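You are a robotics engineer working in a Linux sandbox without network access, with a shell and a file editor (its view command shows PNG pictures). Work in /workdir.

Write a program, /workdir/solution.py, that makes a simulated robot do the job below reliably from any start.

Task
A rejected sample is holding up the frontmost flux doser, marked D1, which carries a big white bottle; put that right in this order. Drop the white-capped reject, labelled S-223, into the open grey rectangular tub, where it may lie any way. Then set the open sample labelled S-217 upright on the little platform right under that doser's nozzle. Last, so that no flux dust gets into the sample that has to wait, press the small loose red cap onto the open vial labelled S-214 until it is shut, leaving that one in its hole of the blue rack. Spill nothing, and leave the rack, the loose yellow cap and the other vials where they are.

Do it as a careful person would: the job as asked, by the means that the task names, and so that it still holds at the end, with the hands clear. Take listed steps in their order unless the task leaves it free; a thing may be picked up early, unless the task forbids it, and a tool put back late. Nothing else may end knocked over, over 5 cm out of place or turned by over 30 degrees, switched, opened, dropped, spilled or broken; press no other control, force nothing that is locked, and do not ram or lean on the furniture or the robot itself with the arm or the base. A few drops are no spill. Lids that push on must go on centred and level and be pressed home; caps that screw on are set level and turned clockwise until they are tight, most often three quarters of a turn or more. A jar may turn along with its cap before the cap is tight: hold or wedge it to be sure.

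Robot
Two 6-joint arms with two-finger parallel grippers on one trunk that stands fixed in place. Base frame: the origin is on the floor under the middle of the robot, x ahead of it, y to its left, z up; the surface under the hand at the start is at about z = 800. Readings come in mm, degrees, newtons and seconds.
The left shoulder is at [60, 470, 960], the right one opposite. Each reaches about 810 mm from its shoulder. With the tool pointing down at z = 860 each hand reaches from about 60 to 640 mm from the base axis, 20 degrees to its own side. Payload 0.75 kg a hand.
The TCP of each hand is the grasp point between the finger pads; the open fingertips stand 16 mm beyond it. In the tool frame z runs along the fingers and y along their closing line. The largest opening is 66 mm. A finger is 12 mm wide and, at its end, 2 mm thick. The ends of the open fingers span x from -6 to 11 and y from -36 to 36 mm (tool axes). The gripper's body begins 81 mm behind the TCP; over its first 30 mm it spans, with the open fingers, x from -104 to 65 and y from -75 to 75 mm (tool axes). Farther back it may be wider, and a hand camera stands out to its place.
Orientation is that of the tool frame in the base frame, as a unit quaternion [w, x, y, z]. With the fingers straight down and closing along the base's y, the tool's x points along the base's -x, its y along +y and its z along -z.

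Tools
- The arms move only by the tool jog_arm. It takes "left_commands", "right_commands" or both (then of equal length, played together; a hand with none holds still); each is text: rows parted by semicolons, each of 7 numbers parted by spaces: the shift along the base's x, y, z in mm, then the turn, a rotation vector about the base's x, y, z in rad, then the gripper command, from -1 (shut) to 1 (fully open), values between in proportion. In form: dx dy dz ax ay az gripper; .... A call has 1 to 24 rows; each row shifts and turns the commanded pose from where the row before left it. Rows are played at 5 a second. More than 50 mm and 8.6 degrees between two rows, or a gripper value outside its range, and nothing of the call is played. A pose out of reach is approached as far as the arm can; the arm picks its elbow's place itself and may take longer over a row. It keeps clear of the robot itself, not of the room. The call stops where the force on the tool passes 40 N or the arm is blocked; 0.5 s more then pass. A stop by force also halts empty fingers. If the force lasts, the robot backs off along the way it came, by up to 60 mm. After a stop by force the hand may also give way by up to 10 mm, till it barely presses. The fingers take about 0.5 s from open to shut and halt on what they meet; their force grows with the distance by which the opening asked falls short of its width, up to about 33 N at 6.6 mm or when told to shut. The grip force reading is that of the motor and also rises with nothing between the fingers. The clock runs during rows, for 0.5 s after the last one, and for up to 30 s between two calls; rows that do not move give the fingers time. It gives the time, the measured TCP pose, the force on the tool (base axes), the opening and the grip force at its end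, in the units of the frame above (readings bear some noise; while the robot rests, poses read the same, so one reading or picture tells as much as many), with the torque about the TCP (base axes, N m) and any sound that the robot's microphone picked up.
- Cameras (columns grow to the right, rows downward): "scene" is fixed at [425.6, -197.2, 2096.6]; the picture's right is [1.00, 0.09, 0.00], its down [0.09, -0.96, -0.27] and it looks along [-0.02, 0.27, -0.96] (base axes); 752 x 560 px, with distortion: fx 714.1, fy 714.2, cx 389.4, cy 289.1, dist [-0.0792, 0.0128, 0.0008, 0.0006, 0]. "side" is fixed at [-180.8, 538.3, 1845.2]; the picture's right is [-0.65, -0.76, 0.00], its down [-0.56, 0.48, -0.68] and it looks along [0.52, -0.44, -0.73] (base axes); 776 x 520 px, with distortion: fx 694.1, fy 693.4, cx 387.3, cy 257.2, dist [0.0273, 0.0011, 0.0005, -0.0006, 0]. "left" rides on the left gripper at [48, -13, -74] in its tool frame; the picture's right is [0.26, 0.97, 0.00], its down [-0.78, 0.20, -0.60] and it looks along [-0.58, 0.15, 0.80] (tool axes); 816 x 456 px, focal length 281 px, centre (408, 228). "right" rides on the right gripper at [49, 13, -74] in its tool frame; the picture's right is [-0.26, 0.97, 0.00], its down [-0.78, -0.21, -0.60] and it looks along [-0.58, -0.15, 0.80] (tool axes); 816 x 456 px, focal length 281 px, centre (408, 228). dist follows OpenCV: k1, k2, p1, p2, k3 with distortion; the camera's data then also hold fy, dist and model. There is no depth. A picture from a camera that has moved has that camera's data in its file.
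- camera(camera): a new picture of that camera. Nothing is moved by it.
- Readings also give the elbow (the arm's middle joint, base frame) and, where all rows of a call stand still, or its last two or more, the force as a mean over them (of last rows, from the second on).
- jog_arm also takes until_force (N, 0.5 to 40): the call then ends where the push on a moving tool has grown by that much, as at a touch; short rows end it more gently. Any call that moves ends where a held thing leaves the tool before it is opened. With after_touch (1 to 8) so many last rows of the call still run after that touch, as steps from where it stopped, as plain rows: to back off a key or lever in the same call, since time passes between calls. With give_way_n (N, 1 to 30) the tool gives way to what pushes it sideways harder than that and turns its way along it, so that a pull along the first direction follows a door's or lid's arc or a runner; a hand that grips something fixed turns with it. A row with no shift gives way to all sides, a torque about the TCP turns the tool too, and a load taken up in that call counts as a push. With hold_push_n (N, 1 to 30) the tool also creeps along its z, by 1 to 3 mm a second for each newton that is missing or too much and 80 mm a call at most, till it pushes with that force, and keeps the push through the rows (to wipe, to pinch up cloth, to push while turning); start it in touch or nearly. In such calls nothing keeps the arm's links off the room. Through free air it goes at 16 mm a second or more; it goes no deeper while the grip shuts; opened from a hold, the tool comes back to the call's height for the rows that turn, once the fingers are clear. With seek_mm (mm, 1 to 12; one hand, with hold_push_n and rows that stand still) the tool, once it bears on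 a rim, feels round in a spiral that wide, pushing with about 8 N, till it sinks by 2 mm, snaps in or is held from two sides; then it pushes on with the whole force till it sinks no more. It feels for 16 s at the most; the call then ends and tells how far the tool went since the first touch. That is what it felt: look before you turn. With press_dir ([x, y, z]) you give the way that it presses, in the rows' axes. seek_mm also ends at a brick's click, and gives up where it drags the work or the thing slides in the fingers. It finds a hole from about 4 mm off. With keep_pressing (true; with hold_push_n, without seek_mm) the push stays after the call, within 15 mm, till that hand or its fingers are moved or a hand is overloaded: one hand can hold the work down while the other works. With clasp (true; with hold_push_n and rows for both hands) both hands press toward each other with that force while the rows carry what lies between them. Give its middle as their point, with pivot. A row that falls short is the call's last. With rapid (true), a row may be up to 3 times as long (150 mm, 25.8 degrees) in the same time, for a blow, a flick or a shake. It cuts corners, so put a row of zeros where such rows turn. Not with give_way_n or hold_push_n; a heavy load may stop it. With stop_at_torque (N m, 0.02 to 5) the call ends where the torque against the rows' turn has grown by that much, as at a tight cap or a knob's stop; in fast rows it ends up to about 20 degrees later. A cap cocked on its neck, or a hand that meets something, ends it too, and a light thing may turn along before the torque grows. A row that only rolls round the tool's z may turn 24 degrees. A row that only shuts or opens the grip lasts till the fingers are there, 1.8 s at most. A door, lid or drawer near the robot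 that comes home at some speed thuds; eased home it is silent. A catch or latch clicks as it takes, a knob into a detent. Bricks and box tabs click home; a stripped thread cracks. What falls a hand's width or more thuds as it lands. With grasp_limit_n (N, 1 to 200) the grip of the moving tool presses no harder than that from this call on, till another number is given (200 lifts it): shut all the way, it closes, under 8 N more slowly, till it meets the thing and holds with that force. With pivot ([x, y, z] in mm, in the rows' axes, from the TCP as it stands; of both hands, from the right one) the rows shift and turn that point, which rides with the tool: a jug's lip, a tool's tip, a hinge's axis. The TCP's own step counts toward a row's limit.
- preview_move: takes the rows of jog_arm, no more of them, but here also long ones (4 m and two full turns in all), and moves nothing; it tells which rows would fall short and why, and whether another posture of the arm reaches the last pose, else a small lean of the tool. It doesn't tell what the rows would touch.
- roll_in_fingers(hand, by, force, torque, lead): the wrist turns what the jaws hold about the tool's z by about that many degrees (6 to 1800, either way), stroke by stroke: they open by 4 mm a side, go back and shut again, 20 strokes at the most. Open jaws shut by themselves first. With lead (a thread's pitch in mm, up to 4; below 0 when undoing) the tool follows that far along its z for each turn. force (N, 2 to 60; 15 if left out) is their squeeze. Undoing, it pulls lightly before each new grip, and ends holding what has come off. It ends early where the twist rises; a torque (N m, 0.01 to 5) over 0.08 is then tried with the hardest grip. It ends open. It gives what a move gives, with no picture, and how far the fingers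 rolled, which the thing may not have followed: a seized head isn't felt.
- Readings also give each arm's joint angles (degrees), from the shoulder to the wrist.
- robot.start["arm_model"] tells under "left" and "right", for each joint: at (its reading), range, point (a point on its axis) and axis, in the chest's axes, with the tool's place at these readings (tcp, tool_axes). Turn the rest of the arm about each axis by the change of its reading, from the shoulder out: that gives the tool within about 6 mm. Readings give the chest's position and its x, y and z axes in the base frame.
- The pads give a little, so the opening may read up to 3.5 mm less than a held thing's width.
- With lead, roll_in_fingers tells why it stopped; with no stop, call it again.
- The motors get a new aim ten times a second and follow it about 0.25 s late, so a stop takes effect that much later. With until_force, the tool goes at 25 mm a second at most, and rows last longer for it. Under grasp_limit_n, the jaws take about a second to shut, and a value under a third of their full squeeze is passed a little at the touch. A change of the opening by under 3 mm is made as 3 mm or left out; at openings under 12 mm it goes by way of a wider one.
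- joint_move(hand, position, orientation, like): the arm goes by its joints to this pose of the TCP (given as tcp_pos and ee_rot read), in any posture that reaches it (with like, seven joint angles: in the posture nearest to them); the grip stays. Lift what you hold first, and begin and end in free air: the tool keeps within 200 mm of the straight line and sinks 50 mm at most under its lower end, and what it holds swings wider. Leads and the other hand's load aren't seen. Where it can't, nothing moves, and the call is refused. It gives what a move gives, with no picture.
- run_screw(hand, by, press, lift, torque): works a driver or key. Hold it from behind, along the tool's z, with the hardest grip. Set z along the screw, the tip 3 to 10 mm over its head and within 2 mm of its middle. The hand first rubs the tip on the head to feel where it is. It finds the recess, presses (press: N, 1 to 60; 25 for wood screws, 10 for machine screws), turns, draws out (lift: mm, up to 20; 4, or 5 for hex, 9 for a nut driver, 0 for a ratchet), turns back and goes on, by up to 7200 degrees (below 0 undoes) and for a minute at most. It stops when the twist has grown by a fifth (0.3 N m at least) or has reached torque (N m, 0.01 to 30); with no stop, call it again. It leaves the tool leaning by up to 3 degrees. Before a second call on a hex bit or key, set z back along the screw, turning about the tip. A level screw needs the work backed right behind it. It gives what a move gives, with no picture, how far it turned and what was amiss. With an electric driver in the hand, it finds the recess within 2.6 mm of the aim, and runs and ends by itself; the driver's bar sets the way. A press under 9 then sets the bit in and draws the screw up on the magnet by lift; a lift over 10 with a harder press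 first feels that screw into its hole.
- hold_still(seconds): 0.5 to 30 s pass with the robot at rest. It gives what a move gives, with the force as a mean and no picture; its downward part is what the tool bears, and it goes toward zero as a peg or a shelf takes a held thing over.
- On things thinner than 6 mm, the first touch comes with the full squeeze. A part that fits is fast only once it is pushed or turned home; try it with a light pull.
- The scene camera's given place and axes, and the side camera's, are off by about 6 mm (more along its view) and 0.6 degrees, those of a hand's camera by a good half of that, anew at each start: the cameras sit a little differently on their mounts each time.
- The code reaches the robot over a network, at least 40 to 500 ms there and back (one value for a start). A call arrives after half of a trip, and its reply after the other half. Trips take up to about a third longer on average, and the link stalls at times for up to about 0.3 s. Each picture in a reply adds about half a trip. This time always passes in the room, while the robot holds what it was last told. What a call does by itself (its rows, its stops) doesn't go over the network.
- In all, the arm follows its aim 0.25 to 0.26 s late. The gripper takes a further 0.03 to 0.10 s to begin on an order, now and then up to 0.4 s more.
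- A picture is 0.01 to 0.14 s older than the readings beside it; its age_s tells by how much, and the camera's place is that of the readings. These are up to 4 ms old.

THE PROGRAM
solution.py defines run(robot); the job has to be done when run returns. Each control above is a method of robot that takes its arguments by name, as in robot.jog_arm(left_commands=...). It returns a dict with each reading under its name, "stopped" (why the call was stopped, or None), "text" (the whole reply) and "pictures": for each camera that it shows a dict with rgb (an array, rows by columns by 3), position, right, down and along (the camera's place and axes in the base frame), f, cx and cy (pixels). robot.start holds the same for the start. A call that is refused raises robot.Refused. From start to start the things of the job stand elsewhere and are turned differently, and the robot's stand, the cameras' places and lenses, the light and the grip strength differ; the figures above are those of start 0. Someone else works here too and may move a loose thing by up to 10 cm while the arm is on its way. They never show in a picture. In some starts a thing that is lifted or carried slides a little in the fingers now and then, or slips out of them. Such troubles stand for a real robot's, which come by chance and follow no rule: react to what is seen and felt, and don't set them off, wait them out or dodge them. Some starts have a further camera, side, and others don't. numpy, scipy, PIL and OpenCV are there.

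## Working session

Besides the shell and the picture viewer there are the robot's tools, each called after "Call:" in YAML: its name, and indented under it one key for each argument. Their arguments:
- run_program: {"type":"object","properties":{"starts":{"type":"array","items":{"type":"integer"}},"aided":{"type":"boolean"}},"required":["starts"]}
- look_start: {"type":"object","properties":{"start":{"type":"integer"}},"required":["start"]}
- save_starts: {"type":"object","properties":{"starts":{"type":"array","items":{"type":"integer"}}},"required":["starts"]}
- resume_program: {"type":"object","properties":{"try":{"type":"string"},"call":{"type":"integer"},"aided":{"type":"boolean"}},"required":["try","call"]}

Start 0 reads:
time_s: 0.0
left_tcp_pos: [230.2, 672.1, 1209.1]
left_ee_rot: [-0.002, -0.002, 1.0, -0.001]
left_wrist_force: [-0.7, 0.2, -0.4]
left_wrist_torque: [0.03, -0.05, 0.03]
left_finger_gap: 66.1
left_gripper_force: 0.0
left_joint angles: [-49.8, -11.0, 0.0, 72.5, -0.2, 118.7, -49.7]
left_elbow: [60.9, 471.1, 1265.9]
right_tcp_pos: [300.6, -470.2, 1159.0]
right_ee_rot: [-0.003, -0.001, 1.0, -0.001]
right_wrist_force: [-0.4, -0.6, -1.2]
right_wrist_torque: [0.03, -0.06, 0.0]
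right_finger_gap: 66.1
right_gripper_force: 0.1
right_joint angles: [0.0, -19.3, 0.0, 90.7, -0.1, 108.9, -0.1]
right_elbow: [17.0, -469.8, 1263.0]
chest position: [-0.1, -0.2, 960.1]
chest axes: [[1.0, 0.0, 0.0], [0.0, 1.0, 0.0], [0.0, 0.0, 1.0]]
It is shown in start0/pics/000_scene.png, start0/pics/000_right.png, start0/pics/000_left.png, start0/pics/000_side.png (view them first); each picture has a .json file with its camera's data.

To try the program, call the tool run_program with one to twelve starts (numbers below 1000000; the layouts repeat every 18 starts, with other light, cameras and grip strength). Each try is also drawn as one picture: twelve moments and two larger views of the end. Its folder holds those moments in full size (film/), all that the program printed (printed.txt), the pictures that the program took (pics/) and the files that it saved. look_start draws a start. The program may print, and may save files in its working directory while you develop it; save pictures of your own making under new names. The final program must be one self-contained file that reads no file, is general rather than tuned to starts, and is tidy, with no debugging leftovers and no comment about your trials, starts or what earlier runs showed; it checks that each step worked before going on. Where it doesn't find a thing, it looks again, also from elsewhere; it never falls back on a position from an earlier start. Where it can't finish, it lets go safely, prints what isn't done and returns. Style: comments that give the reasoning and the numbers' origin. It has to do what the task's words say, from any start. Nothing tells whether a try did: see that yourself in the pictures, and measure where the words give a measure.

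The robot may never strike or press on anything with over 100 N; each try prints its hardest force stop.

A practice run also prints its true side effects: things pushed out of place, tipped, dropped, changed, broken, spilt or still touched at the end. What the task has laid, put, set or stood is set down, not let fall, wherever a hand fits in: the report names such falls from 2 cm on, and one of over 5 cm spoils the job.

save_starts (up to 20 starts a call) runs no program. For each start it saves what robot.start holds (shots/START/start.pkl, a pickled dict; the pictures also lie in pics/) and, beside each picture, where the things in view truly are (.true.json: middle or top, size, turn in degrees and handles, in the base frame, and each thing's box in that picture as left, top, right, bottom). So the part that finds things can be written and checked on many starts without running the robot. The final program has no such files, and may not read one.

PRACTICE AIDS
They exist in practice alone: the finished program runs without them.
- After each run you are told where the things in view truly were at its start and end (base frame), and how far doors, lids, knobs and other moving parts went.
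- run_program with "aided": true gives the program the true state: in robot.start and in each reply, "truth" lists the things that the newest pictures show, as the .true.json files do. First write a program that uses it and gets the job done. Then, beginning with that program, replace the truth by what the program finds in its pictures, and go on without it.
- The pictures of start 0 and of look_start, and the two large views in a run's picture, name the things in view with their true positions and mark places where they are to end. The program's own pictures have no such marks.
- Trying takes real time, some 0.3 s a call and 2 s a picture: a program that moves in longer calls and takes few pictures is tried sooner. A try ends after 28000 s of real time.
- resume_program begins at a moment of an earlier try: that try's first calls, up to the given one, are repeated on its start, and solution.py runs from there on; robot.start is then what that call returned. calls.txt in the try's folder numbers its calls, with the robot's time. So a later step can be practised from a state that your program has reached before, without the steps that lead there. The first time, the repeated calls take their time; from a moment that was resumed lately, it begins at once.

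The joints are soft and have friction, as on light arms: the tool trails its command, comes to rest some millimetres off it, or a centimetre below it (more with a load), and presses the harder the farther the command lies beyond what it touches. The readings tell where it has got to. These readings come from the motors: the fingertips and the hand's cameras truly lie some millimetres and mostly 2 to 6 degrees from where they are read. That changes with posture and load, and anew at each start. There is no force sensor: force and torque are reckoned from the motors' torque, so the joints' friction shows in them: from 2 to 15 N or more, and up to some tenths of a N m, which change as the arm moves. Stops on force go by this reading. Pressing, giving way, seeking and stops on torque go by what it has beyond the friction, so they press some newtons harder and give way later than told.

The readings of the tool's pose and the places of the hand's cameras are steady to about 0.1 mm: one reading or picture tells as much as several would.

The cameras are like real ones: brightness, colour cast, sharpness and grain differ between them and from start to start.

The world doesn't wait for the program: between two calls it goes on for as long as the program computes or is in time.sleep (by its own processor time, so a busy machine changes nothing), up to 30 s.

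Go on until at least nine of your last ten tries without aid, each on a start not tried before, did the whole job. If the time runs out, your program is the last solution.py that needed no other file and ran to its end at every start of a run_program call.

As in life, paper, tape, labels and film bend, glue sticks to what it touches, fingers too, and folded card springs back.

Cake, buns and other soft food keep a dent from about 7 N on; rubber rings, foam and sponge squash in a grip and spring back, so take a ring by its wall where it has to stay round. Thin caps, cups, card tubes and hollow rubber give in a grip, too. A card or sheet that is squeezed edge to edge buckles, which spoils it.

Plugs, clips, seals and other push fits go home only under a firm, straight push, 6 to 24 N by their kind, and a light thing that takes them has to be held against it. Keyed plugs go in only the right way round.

```bash
cd /workdir; ls -laR . | head -50; nproc; free -g; python3 -c "import cv2, numpy, scipy; print(cv2.__version__, numpy.__version__, scipy.__version__)"; pip list 2>/dev/null
```

```text
.:
total 16
drwxr-xr-x  4 agent agent 4096 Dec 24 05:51 .
drwxr-xr-x 22 root  root  4096 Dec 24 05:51 ..
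drwxr-xr-x  2 agent agent 4096 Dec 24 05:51 pics
drwxr-xr-x  3 agent agent 4096 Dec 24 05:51 start0

./pics:
total 8
drwxr-xr-x 2 agent agent 4096 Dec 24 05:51 .
drwxr-xr-x 4 agent agent 4096 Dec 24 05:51 ..

./start0:
total 12
drwxr-xr-x 3 agent agent 4096 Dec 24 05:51 .
drwxr-xr-x 4 agent agent 4096 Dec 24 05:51 ..
drwxr-xr-x 2 agent agent 4096 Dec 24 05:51 pics

./start0/pics:
total 2164
drwxr-xr-x 2 agent agent   4096 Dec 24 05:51 .
drwxr-xr-x 3 agent agent   4096 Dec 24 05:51 ..
-rw-r--r-- 1 agent agent    196 Jan  1  1970 000_left.json
-rw-r--r-- 1 agent agent 557886 Jan  1  1970 000_left.png
-rw-r--r-- 1 agent agent    197 Jan  1  1970 000_right.json
-rw-r--r-- 1 agent agent 556510 Jan  1  1970 000_right.png
-rw-r--r-- 1 agent agent    274 Jan  1  1970 000_scene.json
-rw-r--r-- 1 agent agent 477924 Jan  1  1970 000_scene.png
-rw-r--r-- 1 agent agent    272 Jan  1  1970 000_side.json
-rw-r--r-- 1 agent agent 589977 Jan  1  1970 000_side.png
2
               total        used        free      shared  buff/cache   available
Mem:               3           0           3           0           0           3
Swap:              0           0           0
4.12.0 2.3.5 1.16.1
```

View /workdir/start0/pics/000_scene.png

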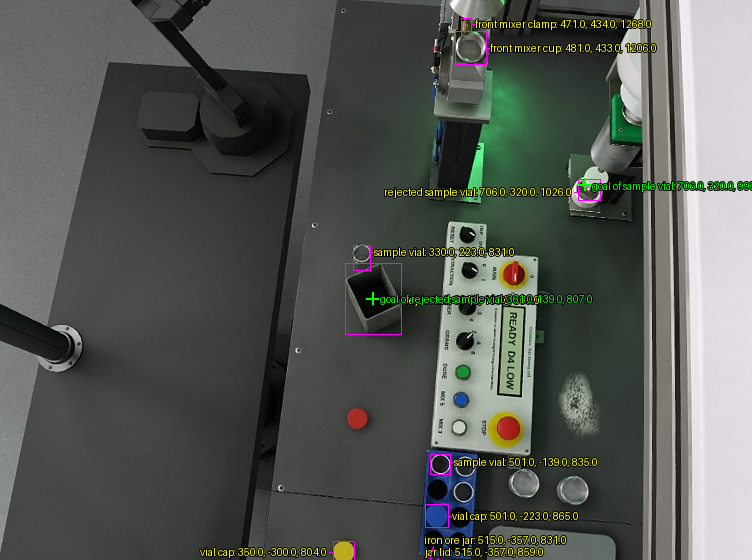

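View /workdir/start0/pics/000_right.png

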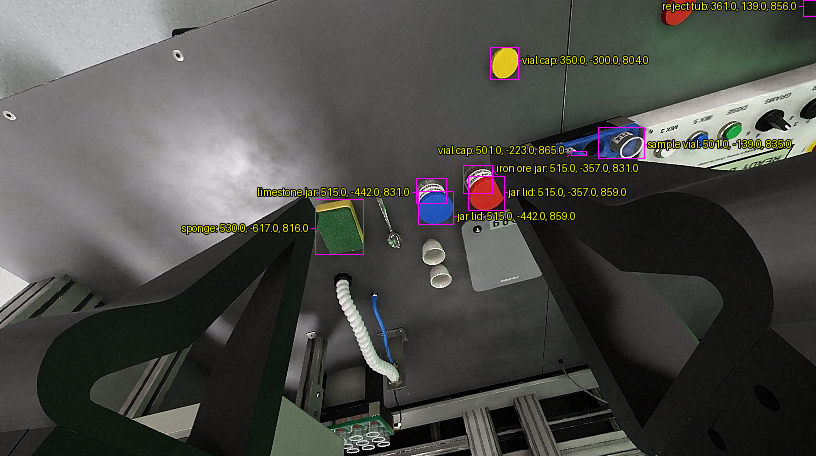

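View /workdir/start0/pics/000_left.png

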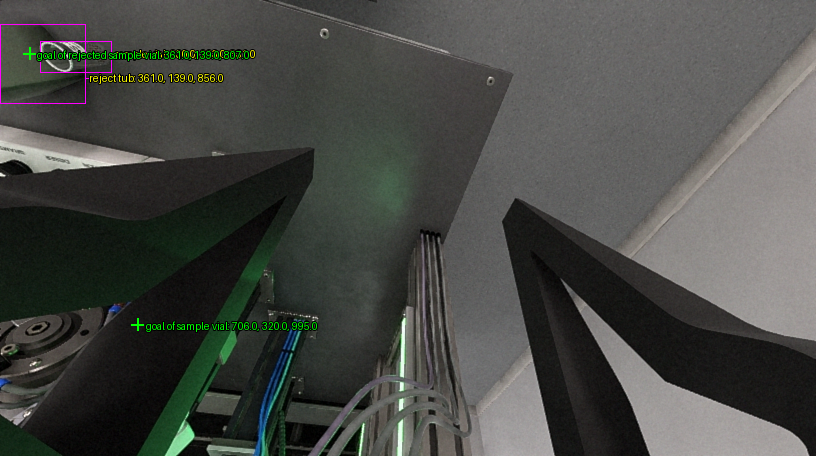

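View /workdir/start0/pics/000_side.png

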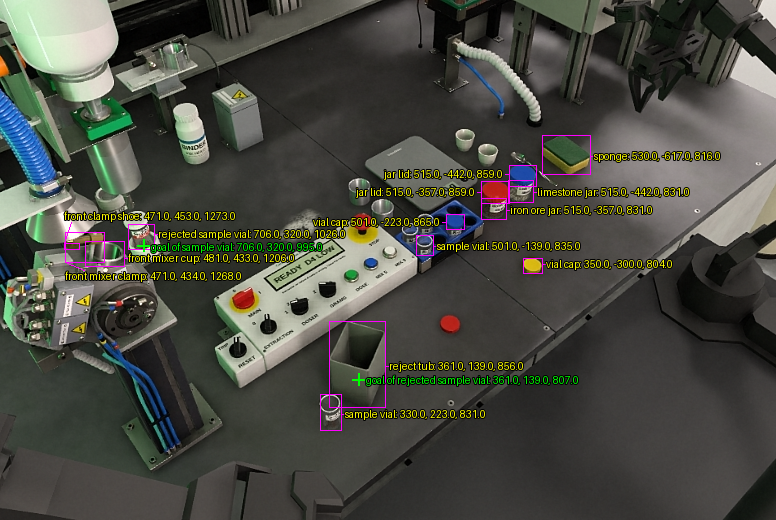

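Call:
save_starts:
  starts: [0,1,2,3,4,5,6,7,8,9,10,11,12,13,14,15,16,17]

```text
shots/0: start.pkl, pics/000_scene.true.json, pics/000_right.true.json, pics/000_left.true.json, pics/000_side.true.json
shots/1: start.pkl, pics/000_scene.true.json, pics/000_right.true.json, pics/000_left.true.json, pics/000_side.true.json
shots/2: start.pkl, pics/000_scene.true.json, pics/000_right.true.json, pics/000_left.true.json, pics/000_side.true.json
shots/3: start.pkl, pics/000_scene.true.json, pics/000_right.true.json, pics/000_left.true.json, pics/000_side.true.json
shots/4: start.pkl, pics/000_scene.true.json, pics/000_right.true.json, pics/000_left.true.json, pics/000_side.true.json
shots/5: start.pkl, pics/000_scene.true.json, pics/000_right.true.json, pics/000_left.true.json, pics/000_side.true.json
shots/6: start.pkl, pics/000_scene.true.json, pics/000_right.true.json, pics/000_left.true.json, pics/000_side.true.json
shots/7: start.pkl, pics/000_scene.true.json, pics/000_right.true.json, pics/000_left.true.json, pics/000_side.true.json
shots/8: start.pkl, pics/000_scene.true.json, pics/000_right.true.json, pics/000_left.true.json, pics/000_side.true.json
shots/9: start.pkl, pics/000_scene.true.json, pics/000_right.true.json, pics/000_left.true.json, pics/000_side.true.json
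shots/10: start.pkl, pics/000_scene.true.json, pics/000_right.true.json, pics/000_left.true.json, pics/000_side.true.json
shots/11: start.pkl, pics/000_scene.true.json, pics/000_right.true.json, pics/000_left.true.json, pics/000_side.true.json
shots/12: start.pkl, pics/000_scene.true.json, pics/000_right.true.json, pics/000_left.true.json, pics/000_side.true.json
shots/13: start.pkl, pics/000_scene.true.json, pics/000_right.true.json, pics/000_left.true.json, pics/000_side.true.json
shots/14: start.pkl, pics/000_scene.true.json, pics/000_right.true.json, pics/000_left.true.json, pics/000_side.true.json
shots/15: start.pkl, pics/000_scene.true.json, pics/000_right.true.json, pics/000_left.true.json, pics/000_side.true.json
shots/16: start.pkl, pics/000_scene.true.json, pics/000_right.true.json, pics/000_left.true.json, pics/000_side.true.json
shots/17: start.pkl, pics/000_scene.true.json, pics/000_right.true.json, pics/000_left.true.json, pics/000_side.true.json
```

```bash
cd /workdir; cat start0/pics/*.json; ls -R shots | head -40
```

```text
{"position": [182.1, 659.1, 1283.5], "right": [-0.259, 0.9659, -0.0018], "down": [0.7772, 0.2095, 0.5933], "along": [0.5735, 0.1523, -0.8049], "f": 280.6, "cx": 408.0, "cy": 228.0, "age_s": 0.043}{"position": [252.9, -456.8, 1233.3], "right": [0.2543, 0.9671, -0.004], "down": [0.7787, -0.2023, 0.5938], "along": [0.5735, -0.1541, -0.8046], "f": 280.6, "cx": 408.0, "cy": 228.0, "age_s": 0.03}{"position": [425.6, -197.2, 2096.6], "right": [0.9957, 0.0923, 0.0], "down": [0.0889, -0.9595, -0.2672], "along": [-0.0247, 0.2661, -0.9636], "f": 714.1, "cx": 389.4, "cy": 289.1, "fy": 714.2, "dist": [-0.0792, 0.0128, 0.0008, 0.0006, 0], "model": "radial", "age_s": 0.047}{"position": [-180.8, 538.3, 1845.2], "right": [-0.6519, -0.7583, 0.0],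 "down": [-0.556, 0.478, -0.68], "along": [0.5156, -0.4433, -0.7332], "f": 694.1, "cx": 387.3, "cy": 257.2, "fy": 693.4, "dist": [0.0273, 0.0011, 0.0005, -0.0006, 0], "model": "radial", "age_s": 0.023}shots:
0
1
10
11
12
13
14
15
16
17
2
3
4
5
6
7
8
9

shots/0:
pics
start.pkl

shots/0/pics:
000_left.json
000_left.png
000_left.true.json
000_right.json
000_right.png
000_right.true.json
000_scene.json
000_scene.png
000_scene.true.json
000_side.json
000_side.png
000_side.true.json

shots/1:
pics
```

```bash
cd /workdir; cat shots/0/pics/000_scene.true.json; echo; cat shots/0/pics/000_side.true.json; echo; python3 -c "
import pickle
d=pickle.load(open('shots/0/start.pkl','rb'))
for k,v in d.items():
    if k=='pictures':
        for c,p in v.items(): print(c,{a:(b if a!='rgb' else b.shape) for a,b in p.items()})
    else: print(k,':',v)
"
```

```text
{"time_s": 0.0, "things": [{"name": "rejected sample vial", "centre": [706.0, 320.0, 1026.0], "size": [32.0, 31.0, 62.0], "yaw": -90.0, "tilt": 0, "foot_top_z": [995.0, 1057.0], "box": [578, 179, 600, 200]}, {"name": "reject tub", "centre": [361.0, 139.0, 856.0], "size": [85.0, 70.0, 112.0], "yaw": 121.0, "tilt": 0, "foot_top_z": [800.0, 912.0], "box": [345, 263, 401, 334]}, {"name": "sample vial", "centre": [330.0, 223.0, 831.0], "size": [32.0, 31.0, 62.0], "yaw": -90.0, "tilt": 0, "foot_top_z": [800.0, 862.0], "box": [353, 245, 370, 270]}, {"name": "first doser stand", "top": [706.0, 320.0, 995.0], "size": [35.0, 35.0], "yaw": -90.0}, {"name": "sample vial", "centre": [501.0, -139.0, 835.0], "size": [32.0, 31.0, 62.0], "yaw": -90.0, "tilt": 0, "foot_top_z": [804.0, 866.0], "box": [430, 454, 450, 474]}, {"name": "front clamp shoe", "centre": [471.0, 453.0, 1273.0], "moves": "slides", "axis": [0.0, -0.44, 0.9], "now": -0.0, "shut_open":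 [0.0, 4.0]}, {"name": "front mixer clamp", "centre": [471.0, 434.0, 1268.0], "handles": [[471.0, 446.0, 1276.0]], "moves": "turns", "axis": [0.0, 0.44, -0.9], "pivot": [471.0, 443.0, 1236.0], "now": 0.0, "shut_open": [0.0, 155.0], "box": [461, 18, 471, 35]}, {"name": "front mixer cup", "centre": [481.0, 433.0, 1206.0], "moves": "turns", "axis": [0.0, -0.44, 0.9], "pivot": [481.0, 423.0, 1226.0], "now": 0.0, "shut_open": [0.0, 360.0], "box": [455, 31, 486, 64]}, {"name": "jar lid", "centre": [515.0, -442.0, 859.0], "size": [56.0, 56.0, 13.0], "yaw": -90.0, "tilt": 0, "foot_top_z": [852.0, 865.0]}, {"name": "jar lid", "centre": [515.0, -357.0, 859.0], "size": [56.0, 56.0, 13.0], "yaw": -90.0, "tilt": 0, "foot_top_z": [852.0, 865.0], "box": [425, 582, 452, 589]}, {"name": "vial cap", "centre": [350.0, -300.0, 804.0], "size": [37.0, 36.0, 8.0], "yaw": -90.0, "tilt": 0, "foot_top_z": [800.0, 808.0], "box": [333, 541, 354, 563]}, {"name": "limestone jar", "centre": [515.0, -442.0, 831.0], "size": [50.0, 48.0, 62.0], "yaw": -90.0, "tilt": 0, "foot_top_z": [800.0, 862.0]}, {"name": "iron ore jar", "centre": [515.0, -357.0, 831.0], "size": [50.0, 48.0, 62.0], "yaw": -90.0, "tilt": 0, "foot_top_z": [800.0, 862.0], "box": [424, 581, 442, 589]}, {"name": "vial cap", "centre": [501.0, -223.0, 865.0], "size": [37.0, 36.0, 8.0], "yaw": -90.0, "tilt": 0, "foot_top_z": [861.0, 869.0], "box": [425, 504, 448, 527]}, {"name": "sponge", "centre": [530.0, -617.0, 816.0], "corners": [[578.0, -592.0, 803.0], [489.0, -583.0, 803.0], [482.0, -642.0, 803.0], [571.0, -651.0, 829.0]], "top_z": 832.0}]}
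{"time_s": 0.0, "things": [{"name": "rejected sample vial", "centre": [706.0, 320.0, 1026.0], "size": [32.0, 31.0, 62.0], "yaw": -90.0, "tilt": 0, "foot_top_z": [995.0, 1057.0], "box": [128, 224, 154, 249]}, {"name": "reject tub", "centre": [361.0, 139.0, 856.0], "size": [85.0, 70.0, 112.0], "yaw": 121.0, "tilt": 0, "foot_top_z": [800.0, 912.0], "box": [329, 321, 385, 407]}, {"name": "sample vial", "centre": [330.0, 223.0, 831.0], "size": [32.0, 31.0, 62.0], "yaw": -90.0, "tilt": 0, "foot_top_z": [800.0, 862.0], "box": [320, 394, 341, 430]}, {"name": "first doser stand", "top": [706.0, 320.0, 995.0], "size": [35.0, 35.0], "yaw": -90.0}, {"name": "sample vial", "centre": [501.0, -139.0, 835.0], "size": [32.0, 31.0, 62.0], "yaw": -90.0, "tilt": 0, "foot_top_z": [804.0, 866.0], "box": [416, 235, 433, 255]}, {"name": "front clamp shoe", "centre": [471.0, 453.0, 1273.0], "moves": "slides", "axis": [0.0, -0.44, 0.9], "now": -0.0, "shut_open": [0.0, 4.0], "box": [64, 243, 79, 249]}, {"name": "front mixer clamp", "centre": [471.0, 434.0, 1268.0], "handles": [[471.0, 446.0, 1276.0]], "moves": "turns", "axis": [0.0, 0.44, -0.9], "pivot": [471.0, 443.0, 1236.0], "now": 0.0, "shut_open": [0.0, 155.0], "box": [65, 232, 104, 262]}, {"name": "front mixer cup", "centre": [481.0, 433.0, 1206.0], "moves": "turns", "axis": [0.0, -0.44, 0.9], "pivot": [481.0, 423.0, 1226.0], "now": 0.0, "shut_open": [0.0, 360.0], "box": [85, 241, 124, 266]}, {"name": "jar lid", "centre": [515.0, -442.0, 859.0], "size": [56.0, 56.0, 13.0], "yaw": -90.0, "tilt": 0, "foot_top_z": [852.0, 865.0], "box": [509, 165, 536, 186]}, {"name": "jar lid", "centre": [515.0, -357.0, 859.0], "size": [56.0, 56.0, 13.0], "yaw": -90.0, "tilt": 0, "foot_top_z": [852.0, 865.0], "box": [481, 181, 509, 203]}, {"name": "vial cap",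 "centre": [350.0, -300.0, 804.0], "size": [37.0, 36.0, 8.0], "yaw": -90.0, "tilt": 0, "foot_top_z": [800.0, 808.0], "box": [523, 258, 542, 273]}, {"name": "limestone jar", "centre": [515.0, -442.0, 831.0], "size": [50.0, 48.0, 62.0], "yaw": -90.0, "tilt": 0, "foot_top_z": [800.0, 862.0], "box": [508, 180, 533, 202]}, {"name": "iron ore jar", "centre": [515.0, -357.0, 831.0], "size": [50.0, 48.0, 62.0], "yaw": -90.0, "tilt": 0, "foot_top_z": [800.0, 862.0], "box": [481, 198, 506, 219]}, {"name": "vial cap", "centre": [501.0, -223.0, 865.0], "size": [37.0, 36.0, 8.0], "yaw": -90.0, "tilt": 0, "foot_top_z": [861.0, 869.0], "box": [446, 214, 464, 229]}, {"name": "sponge", "centre": [530.0, -617.0, 816.0], "corners": [[578.0, -592.0, 803.0], [489.0, -583.0, 803.0], [482.0, -642.0, 803.0], [571.0, -651.0, 829.0]], "top_z": 832.0, "box": [542, 135, 590, 174]}]}
stopped : None
text : time_s: 0.0
left_tcp_pos: [230.2, 672.1, 1209.1]
left_ee_rot: [-0.002, -0.002, 1.0, -0.001]
left_wrist_force: [-0.7, 0.2, -0.4]
left_wrist_torque: [0.03, -0.05, 0.03]
left_finger_gap: 66.1
left_gripper_force: 0.0
left_joint angles: [-49.8, -11.0, 0.0, 72.5, -0.2, 118.7, -49.7]
left_elbow: [60.9, 471.1, 1265.9]
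right_tcp_pos: [300.6, -470.2, 1159.0]
right_ee_rot: [-0.003, -0.001, 1.0, -0.001]
right_wrist_force: [-0.4, -0.6, -1.2]
right_wrist_torque: [0.03, -0.06, 0.0]
right_finger_gap: 66.1
right_gripper_force: 0.1
right_joint angles: [0.0, -19.3, 0.0, 90.7, -0.1, 108.9, -0.1]
right_elbow: [17.0, -469.8, 1263.0]
chest position: [-0.1, -0.2, 960.1]
chest axes: [[1.0, 0.0, 0.0], [0.0, 1.0, 0.0], [0.0, 0.0, 1.0]]
time_s : 0.0
left_tcp_pos : [230.2, 672.1, 1209.1]
left_ee_rot : [-0.002, -0.002, 1.0, -0.001]
left_wrist_force : [-0.7, 0.2, -0.4]
left_wrist_torque : [0.03, -0.05, 0.03]
left_finger_gap : 66.1
left_gripper_force : 0.0
left_joint angles : [-49.8, -11.0, 0.0, 72.5, -0.2, 118.7, -49.7]
left_elbow : [60.9, 471.1, 1265.9]
right_tcp_pos : [300.6, -470.2, 1159.0]
right_ee_rot : [-0.003, -0.001, 1.0, -0.001]
right_wrist_force : [-0.4, -0.6, -1.2]
right_wrist_torque : [0.03, -0.06, 0.0]
right_finger_gap : 66.1
right_gripper_force : 0.1
right_joint angles : [0.0, -19.3, 0.0, 90.7, -0.1, 108.9, -0.1]
right_elbow : [17.0, -469.8, 1263.0]
chest position : [-0.1, -0.2, 960.1]
chest axes : [[1.0, 0.0, 0.0], [0.0, 1.0, 0.0], [0.0, 0.0, 1.0]]
scene {'position': array([ 425.6, -197.2, 2096.6]), 'right': array([0.9957, 0.0923, 0.    ]), 'down': array([ 0.0889, -0.9595, -0.2672]), 'along': array([-0.0247,  0.2661, -0.9636]), 'f': 714.1, 'cx': 389.4, 'cy': 289.1, 'fy': 714.2, 'dist': array([-0.0792,  0.0128,  0.0008,  0.0006,  0.    ]), 'model': 'radial', 'age_s': 0.047, 'rgb': (560, 752, 3)}
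right {'position': array([ 252.9, -456.8, 1233.3]), 'right': array([ 0.2543,  0.9671, -0.004 ]), 'down': array([ 0.7787, -0.2023,  0.5938]), 'along': array([ 0.5735, -0.1541, -0.8046]), 'f': 280.6, 'cx': 408.0, 'cy': 228.0, 'age_s': 0.03, 'rgb': (456, 816, 3)}
left {'position': array([ 182.1,  659.1, 1283.5]), 'right': array([-0.259 ,  0.9659, -0.0018]), 'down': array([0.7772, 0.2095, 0.5933]), 'along': array([ 0.5735,  0.1523, -0.8049]), 'f': 280.6, 'cx': 408.0, 'cy': 228.0, 'age_s': 0.043, 'rgb': (456, 816, 3)}
side {'position': array([-180.8,  538.3, 1845.2]), 'right': array([-0.6519, -0.7583,  0.    ]), 'down': array([-0.556,  0.478, -0.68 ]), 'along': array([ 0.5156, -0.4433, -0.7332]), 'f': 694.1, 'cx': 387.3, 'cy': 257.2, 'fy': 693.4, 'dist': array([ 0.0273,  0.0011,  0.0005, -0.0006,  0.    ]), 'model': 'radial', 'age_s': 0.023, 'rgb': (520, 776, 3)}
arm_model : {'left': {'at': [-49.78, -10.96, 0.0, 72.45, -0.16, 118.74, -49.73], 'range': [[-175.0, 175.0], [-104.0, 70.0], [0.0, 0.0], [2.0, 178.0], [-175.0, 175.0], [-105.0, 126.0], [-175.0, 175.0]], 'point': [[60.0, 470.0, -48.1], [60.0, 470.0, 0.0], [60.0, 470.0, 0.0], [60.9, 471.1, 305.8], [174.4, 605.3, 401.3], [231.2, 672.4, 449.0], [230.7, 672.2, 344.3]], 'axis': [[0.0, 0.0, -1.0], [-0.7636, 0.6457, 0.0], [0.0, 0.0, 0.0], [-0.7636, 0.6457, 0.0], [-0.5675, -0.671, -0.4772], [-0.7644, 0.6447, 0.0025], [0.0046, 0.0016, 1.0]], 'slides': [False, False, False, False, False, False, False], 'tcp': [230.3, 672.1, 249.3], 'tool_axes': [[-1.0, -0.0031, 0.0038], [-0.0031, 1.0, -0.0015], [-0.0038, -0.0016, -1.0]]}, 'right': {'at': [0.03, -19.26, 0.0, 90.66, -0.1, 108.92, -0.14], 'range': [[-175.0, 175.0], [-104.0, 70.0], [0.0, 0.0], [2.0, 178.0], [-175.0, 175.0], [-105.0, 126.0], [-175.0, 175.0]], 'point': [[60.0, -470.0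, -48.0], [60.0, -470.0, 0.0], [60.0, -470.0, 0.0], [17.3, -470.0, 302.9], [206.8, -469.9, 366.7], [301.6, -469.9, 398.6], [301.0, -470.1, 293.8]], 'axis': [[0.0, 0.0, 1.0], [-0.0005, 1.0, 0.0], [0.0, 0.0, 0.0], [-0.0005, 1.0, 0.0], [0.9477, 0.0005, 0.319], [0.0, 1.0, -0.0017], [-0.0056, -0.0017, -1.0]], 'slides': [False, False, False, False, False, False, False], 'tcp': [300.5, -470.2, 198.8], 'tool_axes': [[-1.0, -0.0017, 0.0048], [-0.0017, 1.0, -0.0017], [-0.0048, -0.0017, -1.0]]}}
```

```bash
cd /workdir; mkdir -p tools view; cat > tools/summ.py <<'E'
import pickle, json, sys, glob, os
for s in sorted(int(x) for x in os.listdir('shots')):
    d=pickle.load(open(f'shots/{s}/start.pkl','rb'))
    print('---',s, list(d['pictures']), 'L',d['left_tcp_pos'],'R',d['right_tcp_pos'], d['chest position'], 'cam', d['pictures']['scene']['position'], d['pictures']['scene']['f'], d['pictures']['scene']['rgb'].shape, d['pictures']['left']['f'], d['pictures']['left']['rgb'].shape)
    seen=set()
    for f in glob.glob(f'shots/{s}/pics/*.true.json'):
        for t in json.load(open(f))['things']:
            k=(t['name'],tuple(t.get('centre',t.get('top',[]))))
            if k in seen: continue
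            seen.add(k)
            if any(w in t['name'] for w in ('vial','tub','stand','rack')): print('   ',t['name'],k[1],t.get('size'),t.get('yaw'))
E
python3 tools/summ.py
```

```text
--- 0 ['scene', 'right', 'left', 'side'] L [230.2, 672.1, 1209.1] R [300.6, -470.2, 1159.0] [-0.1, -0.2, 960.1] cam [ 425.6 -197.2 2096.6] 714.1 (560, 752, 3) 280.6 (456, 816, 3)
    rejected sample vial (706.0, 320.0, 1026.0) [32.0, 31.0, 62.0] -90.0
    reject tub (361.0, 139.0, 856.0) [85.0, 70.0, 112.0] 121.0
    sample vial (330.0, 223.0, 831.0) [32.0, 31.0, 62.0] -90.0
    first doser stand (706.0, 320.0, 995.0) [35.0, 35.0] -90.0
    sample vial (501.0, -139.0, 835.0) [32.0, 31.0, 62.0] -90.0
    vial cap (350.0, -300.0, 804.0) [37.0, 36.0, 8.0] -90.0
    vial cap (501.0, -223.0, 865.0) [37.0, 36.0, 8.0] -90.0
--- 1 ['scene', 'right', 'left', 'side'] L [206.2, 700.0, 1203.5] R [300.6, -470.2, 1158.7] [0.1, 0.1, 960.0] cam [ 335.4 -286.8 2083.1] 578.9 (560, 752, 3) 280.6 (456, 816, 3)
    rejected sample vial (706.0, 420.0, 1026.0) [32.0, 31.0, 62.0] -90.0
    reject tub (363.0, 189.0, 856.0) [85.0, 70.0, 112.0] -55.0
    sample vial (464.0, 293.0, 831.0) [32.0, 31.0, 62.0] 20.0
    first doser stand (706.0, 420.0, 995.0) [35.0, 35.0] -90.0
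    sample vial (562.0, -72.0, 835.0) [32.0, 31.0, 62.0] -90.0
    vial cap (350.0, -200.0, 804.0) [37.0, 36.0, 8.0] -90.0
--- 2 ['scene', 'right', 'left', 'side'] L [179.7, 712.3, 1202.9] R [300.7, -470.2, 1158.9] [-0.1, 0.1, 959.9] cam [ 245.6  -58.8 2168.6] 653.1 (560, 752, 3) 280.6 (456, 816, 3)
    rejected sample vial (756.0, 470.0, 1026.0) [32.0, 31.0, 62.0] -90.0
    reject tub (424.0, 351.0, 856.0) [85.0, 70.0, 112.0] 29.0
    sample vial (428.0, 266.0, 831.0) [32.0, 31.0, 62.0] -106.0
    first doser stand (756.0, 470.0, 995.0) [35.0, 35.0] -90.0
    sample vial (470.0, -22.0, 835.0) [32.0, 31.0, 62.0] -90.0
--- 3 ['scene', 'right', 'left', 'side'] L [300.2, 470.0, 1157.7] R [300.5, -470.6, 1158.4] [-0.0, -0.1, 960.0] cam [ 270.9   35.4 2012.3] 661.3 (560, 752, 3) 280.6 (456, 816, 3)
    rejected sample vial (706.0, 220.0, 1026.0) [32.0, 31.0, 62.0] -90.0
    reject tub (350.0, -71.0, 856.0) [85.0, 70.0, 112.0] -57.0
    sample vial (401.0, 72.0, 831.0) [32.0, 31.0, 62.0] -36.0
    first doser stand (706.0, 220.0, 995.0) [35.0, 35.0] -90.0
    sample vial (546.0, -272.0, 835.0) [32.0, 31.0, 62.0] -90.0
    vial cap (350.0, -400.0, 804.0) [37.0, 36.0, 8.0] -90.0
    vial cap (546.0, -356.0, 865.0) [37.0, 36.0, 8.0] -90.0
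    dosed sample vial (546.0, -356.0, 835.0) [32.0, 31.0, 62.0] -90.0
    small vial rack (567.0, -335.0, 821.0) [174.0, 86.0, 43.0] -90.0
--- 4 ['scene', 'right', 'left', 'side'] L [300.1, 470.2, 1158.0] R [300.1, -469.7, 1158.0] [0.1, 0.1, 960.0] cam [  82.8 -342.4 2283.5] 714.1 (560, 752, 3) 280.6 (456, 816, 3)
    rejected sample vial (706.0, 270.0, 1026.0) [32.0, 31.0, 62.0] -90.0
    reject tub (444.0, -81.0, 856.0) [85.0, 70.0, 112.0] -91.0
    sample vial (354.0, 138.0, 831.0) [32.0, 31.0, 62.0] -134.0
    first doser stand (706.0, 270.0, 995.0) [35.0, 35.0] -90.0
    sample vial (473.0, -222.0, 835.0) [32.0, 31.0, 62.0] -90.0
    vial cap (350.0, -350.0, 804.0) [37.0, 36.0, 8.0] -90.0
    vial cap (473.0, -306.0, 865.0) [37.0, 36.0, 8.0] -90.0
    dosed sample vial (473.0, -306.0, 835.0) [32.0, 31.0, 62.0] -90.0
    small vial rack (494.0, -285.0, 821.0) [174.0, 86.0, 43.0] -90.0
--- 5 ['scene', 'right', 'left', 'side'] L [240.8, 673.0, 1202.3] R [301.1, -470.3, 1158.9] [-0.0, -0.2, 960.0] cam [ 432.2  -11.  2133.2] 714.1 (560, 752, 3) 280.6 (456, 816, 3)
    rejected sample vial (706.0, 320.0, 1026.0) [32.0, 31.0, 62.0] -90.0
    reject tub (391.0, 117.0, 856.0) [85.0, 70.0, 112.0] 144.0
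    sample vial (311.0, 208.0, 831.0) [32.0, 31.0, 62.0] -127.0
    first doser stand (706.0, 320.0, 995.0) [35.0, 35.0] -90.0
    sample vial (413.0, -172.0, 835.0) [32.0, 31.0, 62.0] -90.0
    vial cap (413.0, -256.0, 865.0) [37.0, 36.0, 8.0] -90.0
    vial cap (350.0, -300.0, 804.0) [37.0, 36.0, 8.0] -90.0
    dosed sample vial (413.0, -256.0, 835.0) [32.0, 31.0, 62.0] -90.0
--- 6 ['scene', 'right', 'left', 'side'] L [300.4, 470.2, 1158.5] R [300.3, -470.3, 1158.3] [0.1, 0.0, 960.0] cam [  29.4  117.9 1967.3] 674.5 (560, 752, 3) 280.6 (456, 816, 3)
    rejected sample vial (706.0, 320.0, 1026.0) [32.0, 31.0, 62.0] -90.0
    reject tub (413.0, 68.0, 856.0) [85.0, 70.0, 112.0] 31.0
    sample vial (323.0, 181.0, 831.0) [32.0, 31.0, 62.0] 127.0
    first doser stand (706.0, 320.0, 995.0) [35.0, 35.0] -90.0
    sample vial (430.0, -172.0, 835.0) [32.0, 31.0, 62.0] -90.0
    vial cap (430.0, -256.0, 865.0) [37.0, 36.0, 8.0] -90.0
    vial cap (350.0, -300.0, 804.0) [37.0, 36.0, 8.0] -90.0
    dosed sample vial (430.0, -256.0, 835.0) [32.0, 31.0, 62.0] -90.0
--- 7 ['scene', 'right', 'left', 'side'] L [300.3, 470.5, 1158.2] R [300.1, -470.0, 1158.2] [0.0, -0.0, 960.0] cam [  37.4  105.  1942.4] 647.1 (560, 752, 3) 280.6 (456, 816, 3)
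    rejected sample vial (706.0, 220.0, 1026.0) [32.0, 31.0, 62.0] -90.0
    reject tub (308.0, 85.0, 856.0) [85.0, 70.0, 112.0] 179.0
    sample vial (426.0, 106.0, 831.0) [32.0, 31.0, 62.0] 147.0
    first doser stand (706.0, 220.0, 995.0) [35.0, 35.0] -90.0
    sample vial (463.0, -272.0, 835.0) [32.0, 31.0, 62.0] -90.0
    vial cap (463.0, -356.0, 865.0) [37.0, 36.0, 8.0] -90.0
    vial cap (350.0, -400.0, 804.0) [37.0, 36.0, 8.0] -90.0
    dosed sample vial (463.0, -356.0, 835.0) [32.0, 31.0, 62.0] -90.0
    small vial rack (484.0, -335.0, 821.0) [174.0, 86.0, 43.0] -90.0
--- 8 ['scene', 'right', 'left', 'side'] L [242.4, 661.0, 1207.6] R [300.6, -470.3, 1158.3] [0.2, -0.1, 960.1] cam [  92.1  127.7 2091.3] 714.1 (560, 752, 3) 280.6 (456, 816, 3)
    rejected sample vial (706.0, 320.0, 1026.0) [32.0, 31.0, 62.0] -90.0
    reject tub (267.0, 64.0, 856.0) [85.0, 70.0, 112.0] 127.0
    sample vial (430.0, 193.0, 831.0) [32.0, 31.0, 62.0] -99.0
    first doser stand (706.0, 320.0, 995.0) [35.0, 35.0] -90.0
    sample vial (471.0, -172.0, 835.0) [32.0, 31.0, 62.0] -90.0
    vial cap (350.0, -300.0, 804.0) [37.0, 36.0, 8.0] -90.0
    vial cap (471.0, -256.0, 865.0) [37.0, 36.0, 8.0] -90.0
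    dosed sample vial (471.0, -256.0, 835.0) [32.0, 31.0, 62.0] -90.0
--- 9 ['scene', 'right', 'left', 'side'] L [301.0, 469.9, 1158.0] R [300.5, -470.4, 1158.7] [-0.0, -0.1, 960.0] cam [-8.0000e-01 -4.1400e+01  1.9765e+03] 541.8 (560, 752, 3) 280.6 (456, 816, 3)
    rejected sample vial (706.0, 320.0, 1026.0) [32.0, 31.0, 62.0] -90.0
    reject tub (381.0, 31.0, 856.0) [85.0, 70.0, 112.0] 42.0
    sample vial (294.0, 177.0, 831.0) [32.0, 31.0, 62.0] -43.0
    first doser stand (706.0, 320.0, 995.0) [35.0, 35.0] -90.0
    sample vial (423.0, -172.0, 835.0) [32.0, 31.0, 62.0] -90.0
    vial cap (423.0, -256.0, 865.0) [37.0, 36.0, 8.0] -90.0
    vial cap (350.0, -300.0, 804.0) [37.0, 36.0, 8.0] -90.0
    dosed sample vial (423.0, -256.0, 835.0) [32.0, 31.0, 62.0] -90.0
--- 10 ['scene', 'right', 'left', 'side'] L [300.3, 469.7, 1158.4] R [300.5, -470.3, 1158.5] [-0.2, -0.1, 960.1] cam [ 286.8 -297.9 2017.9] 650.8 (560, 752, 3) 280.6 (456, 816, 3)
    rejected sample vial (756.0, 370.0, 1026.0) [32.0, 31.0, 62.0] -90.0
    reject tub (406.0, 71.0, 856.0) [85.0, 70.0, 112.0] 27.0
    sample vial (382.0, 166.0, 831.0) [32.0, 31.0, 62.0] 128.0
    first doser stand (756.0, 370.0, 995.0) [35.0, 35.0] -90.0
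    sample vial (480.0, -122.0, 835.0) [32.0, 31.0, 62.0] -90.0
    vial cap (400.0, -250.0, 804.0) [37.0, 36.0, 8.0] -90.0
    vial cap (480.0, -206.0, 865.0) [37.0, 36.0, 8.0] -90.0
--- 11 ['scene', 'right', 'left', 'side'] L [224.8, 677.2, 1206.7] R [300.3, -470.1, 1159.2] [-0.1, -0.0, 960.0] cam [ 218.  -228.5 2075.1] 526.7 (560, 752, 3) 280.6 (456, 816, 3)
    rejected sample vial (706.0, 370.0, 1026.0) [32.0, 31.0, 62.0] -90.0
    reject tub (447.0, 64.0, 856.0) [85.0, 70.0, 112.0] 91.0
    sample vial (374.0, 229.0, 831.0) [32.0, 31.0, 62.0] 14.0
    first doser stand (706.0, 370.0, 995.0) [35.0, 35.0] -90.0
    sample vial (435.0, -122.0, 835.0) [32.0, 31.0, 62.0] -90.0
    vial cap (435.0, -206.0, 865.0) [37.0, 36.0, 8.0] -90.0
    vial cap (350.0, -250.0, 804.0) [37.0, 36.0, 8.0] -90.0
--- 12 ['scene', 'right', 'left', 'side'] L [300.2, 469.9, 1158.6] R [300.8, -470.5, 1158.6] [0.0, -0.1, 959.9] cam [  60.6  -16.5 2030.5] 552.6 (560, 752, 3) 280.6 (456, 816, 3)
    rejected sample vial (706.0, 320.0, 1026.0) [32.0, 31.0, 62.0] -90.0
    reject tub (235.0, 190.0, 856.0) [85.0, 70.0, 112.0] -91.0
    sample vial (350.0, 179.0, 831.0) [32.0, 31.0, 62.0] -144.0
    first doser stand (706.0, 320.0, 995.0) [35.0, 35.0] -90.0
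    sample vial (419.0, -172.0, 835.0) [32.0, 31.0, 62.0] -90.0
    vial cap (419.0, -256.0, 865.0) [37.0, 36.0, 8.0] -90.0
    vial cap (350.0, -300.0, 804.0) [37.0, 36.0, 8.0] -90.0
    dosed sample vial (419.0, -256.0, 835.0) [32.0, 31.0, 62.0] -90.0
--- 13 ['scene', 'right', 'left', 'side'] L [300.8, 469.8, 1158.0] R [299.4, -190.2, 1209.1] [0.0, 0.0, 960.1] cam [ 328.   -89.  1985.4] 547.9 (560, 752, 3) 280.6 (456, 816, 3)
    rejected sample vial (706.0, 220.0, 1026.0) [32.0, 31.0, 62.0] -90.0
    reject tub (356.0, -14.0, 856.0) [85.0, 70.0, 112.0] -173.0
    sample vial (419.0, 105.0, 831.0) [32.0, 31.0, 62.0] -120.0
    first doser stand (706.0, 220.0, 995.0) [35.0, 35.0] -90.0
    sample vial (557.0, -272.0, 835.0) [32.0, 31.0, 62.0] -90.0
    vial cap (350.0, -170.0, 804.0) [37.0, 36.0, 8.0] -90.0
--- 14 ['scene', 'right', 'left', 'side'] L [300.5, 469.8, 1158.0] R [301.3, -187.3, 1209.4] [-0.2, 0.0, 960.1] cam [ 152.4  208.  1948.6] 705.1 (560, 752, 3) 280.6 (456, 816, 3)
    rejected sample vial (706.0, 220.0, 1026.0) [32.0, 31.0, 62.0] -90.0
    reject tub (274.0, -103.0, 856.0) [85.0, 70.0, 112.0] -4.0
    sample vial (372.0, 17.0, 831.0) [32.0, 31.0, 62.0] -88.0
    first doser stand (706.0, 220.0, 995.0) [35.0, 35.0] -90.0
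    sample vial (431.0, -272.0, 835.0) [32.0, 31.0, 62.0] -90.0
    vial cap (431.0, -356.0, 865.0) [37.0, 36.0, 8.0] -90.0
    vial cap (350.0, -170.0, 804.0) [37.0, 36.0, 8.0] -90.0
    blank vial (473.0, -272.0, 835.0) [32.0, 31.0, 62.0] -90.0
    dosed sample vial (431.0, -356.0, 835.0) [32.0, 31.0, 62.0] -90.0
    blank vial (473.0, -314.0, 835.0) [32.0, 31.0, 62.0] -90.0
    small vial rack (452.0, -335.0, 821.0) [174.0, 86.0, 43.0] -90.0
--- 15 ['scene', 'right', 'left', 'side'] L [300.1, 470.1, 1158.1] R [300.4, -470.1, 1158.3] [0.1, 0.1, 960.1] cam [  83.3 -161.  1999.9] 629.7 (560, 752, 3) 280.6 (456, 816, 3)
    rejected sample vial (706.0, 320.0, 1026.0) [32.0, 31.0, 62.0] -90.0
    reject tub (360.0, 1.0, 856.0) [85.0, 70.0, 112.0] -179.0
    sample vial (287.0, 85.0, 831.0) [32.0, 31.0, 62.0] 75.0
    first doser stand (706.0, 320.0, 995.0) [35.0, 35.0] -90.0
    sample vial (555.0, -172.0, 835.0) [32.0, 31.0, 62.0] -90.0
    vial cap (350.0, -300.0, 804.0) [37.0, 36.0, 8.0] -90.0
    vial cap (555.0, -256.0, 865.0) [37.0, 36.0, 8.0] -90.0
    vial cap (706.0, 320.0, 1056.0) [37.0, 36.0, 8.0] -90.0
--- 16 ['scene', 'right', 'left', 'side'] L [300.4, 470.4, 1158.5] R [300.5, -470.1, 1158.6] [0.2, 0.1, 959.9] cam [ 215.4  -11.5 2040.7] 568.3 (560, 752, 3) 280.6 (456, 816, 3)
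    rejected sample vial (756.0, 320.0, 1026.0) [32.0, 31.0, 62.0] -90.0
    reject tub (458.0, 22.0, 856.0) [85.0, 70.0, 112.0] 104.0
    sample vial (331.0, 57.0, 831.0) [32.0, 31.0, 62.0] -24.0
    first doser stand (756.0, 320.0, 995.0) [35.0, 35.0] -90.0
    sample vial (512.0, -172.0, 835.0) [32.0, 31.0, 62.0] -90.0
    vial cap (400.0, -300.0, 804.0) [37.0, 36.0, 8.0] -90.0
    vial cap (512.0, -256.0, 865.0) [37.0, 36.0, 8.0] -90.0
    dosed sample vial (512.0, -256.0, 835.0) [32.0, 31.0, 62.0] -90.0
--- 17 ['scene', 'right', 'left', 'side'] L [300.7, 470.0, 1158.0] R [249.7, -148.0, 1208.9] [-0.0, 0.2, 959.8] cam [ 103.4  130.9 1942.5] 610.6 (560, 752, 3) 280.6 (456, 816, 3)
    rejected sample vial (706.0, 220.0, 1026.0) [32.0, 31.0, 62.0] -90.0
    reject tub (297.0, -37.0, 856.0) [85.0, 70.0, 112.0] 2.0
    sample vial (360.0, 84.0, 831.0) [32.0, 31.0, 62.0] 149.0
    first doser stand (706.0, 220.0, 995.0) [35.0, 35.0] -90.0
    sample vial (471.0, -272.0, 835.0) [32.0, 31.0, 62.0] -90.0
    vial cap (350.0, -170.0, 804.0) [37.0, 36.0, 8.0] -90.0
```

```bash
cd /workdir; cat > tools/mont.py <<'E'
import sys, cv2, numpy as np
def mont(ims, cols, scale=1.0, labels=None):
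    ims=[cv2.resize(i,None,fx=scale,fy=scale,interpolation=cv2.INTER_AREA if scale<1 else cv2.INTER_CUBIC) if scale!=1 else i.copy() for i in ims]
    h=max(i.shape[0] for i in ims); w=max(i.shape[1] for i in ims)
    rows=(len(ims)+cols-1)//cols
    out=np.zeros((rows*h,cols*w,3),np.uint8)
    for k,i in enumerate(ims):
        if labels: cv2.putText(i,str(labels[k]),(4,16),0,0.55,(0,255,255),2)
        out[k//cols*h:k//cols*h+i.shape[0],k%cols*w:k%cols*w+i.shape[1]]=i
    return out
if __name__=='__main__':
    out,cols,scale=sys.argv[1],int(sys.argv[2]),float(sys.argv[3])
    fs=sys.argv[4:]
    cv2.imwrite(out,mont([cv2.imread(f) for f in fs],cols,scale,[f.split('/')[-3]+'/'+f.split('/')[-1][:-4] if f.count('/')>1 else f for f in fs]))
E
python3 tools/mont.py view/a.png 3 0.8 shots/{0,1,2,3,4,5}/pics/000_scene.png
python3 tools/mont.py view/b.png 3 0.8 shots/{6,7,8,9,10,11}/pics/000_scene.png
python3 tools/mont.py view/c.png 3 0.8 shots/{12,13,14,15,16,17}/pics/000_scene.png
```

```text
(no output)
```

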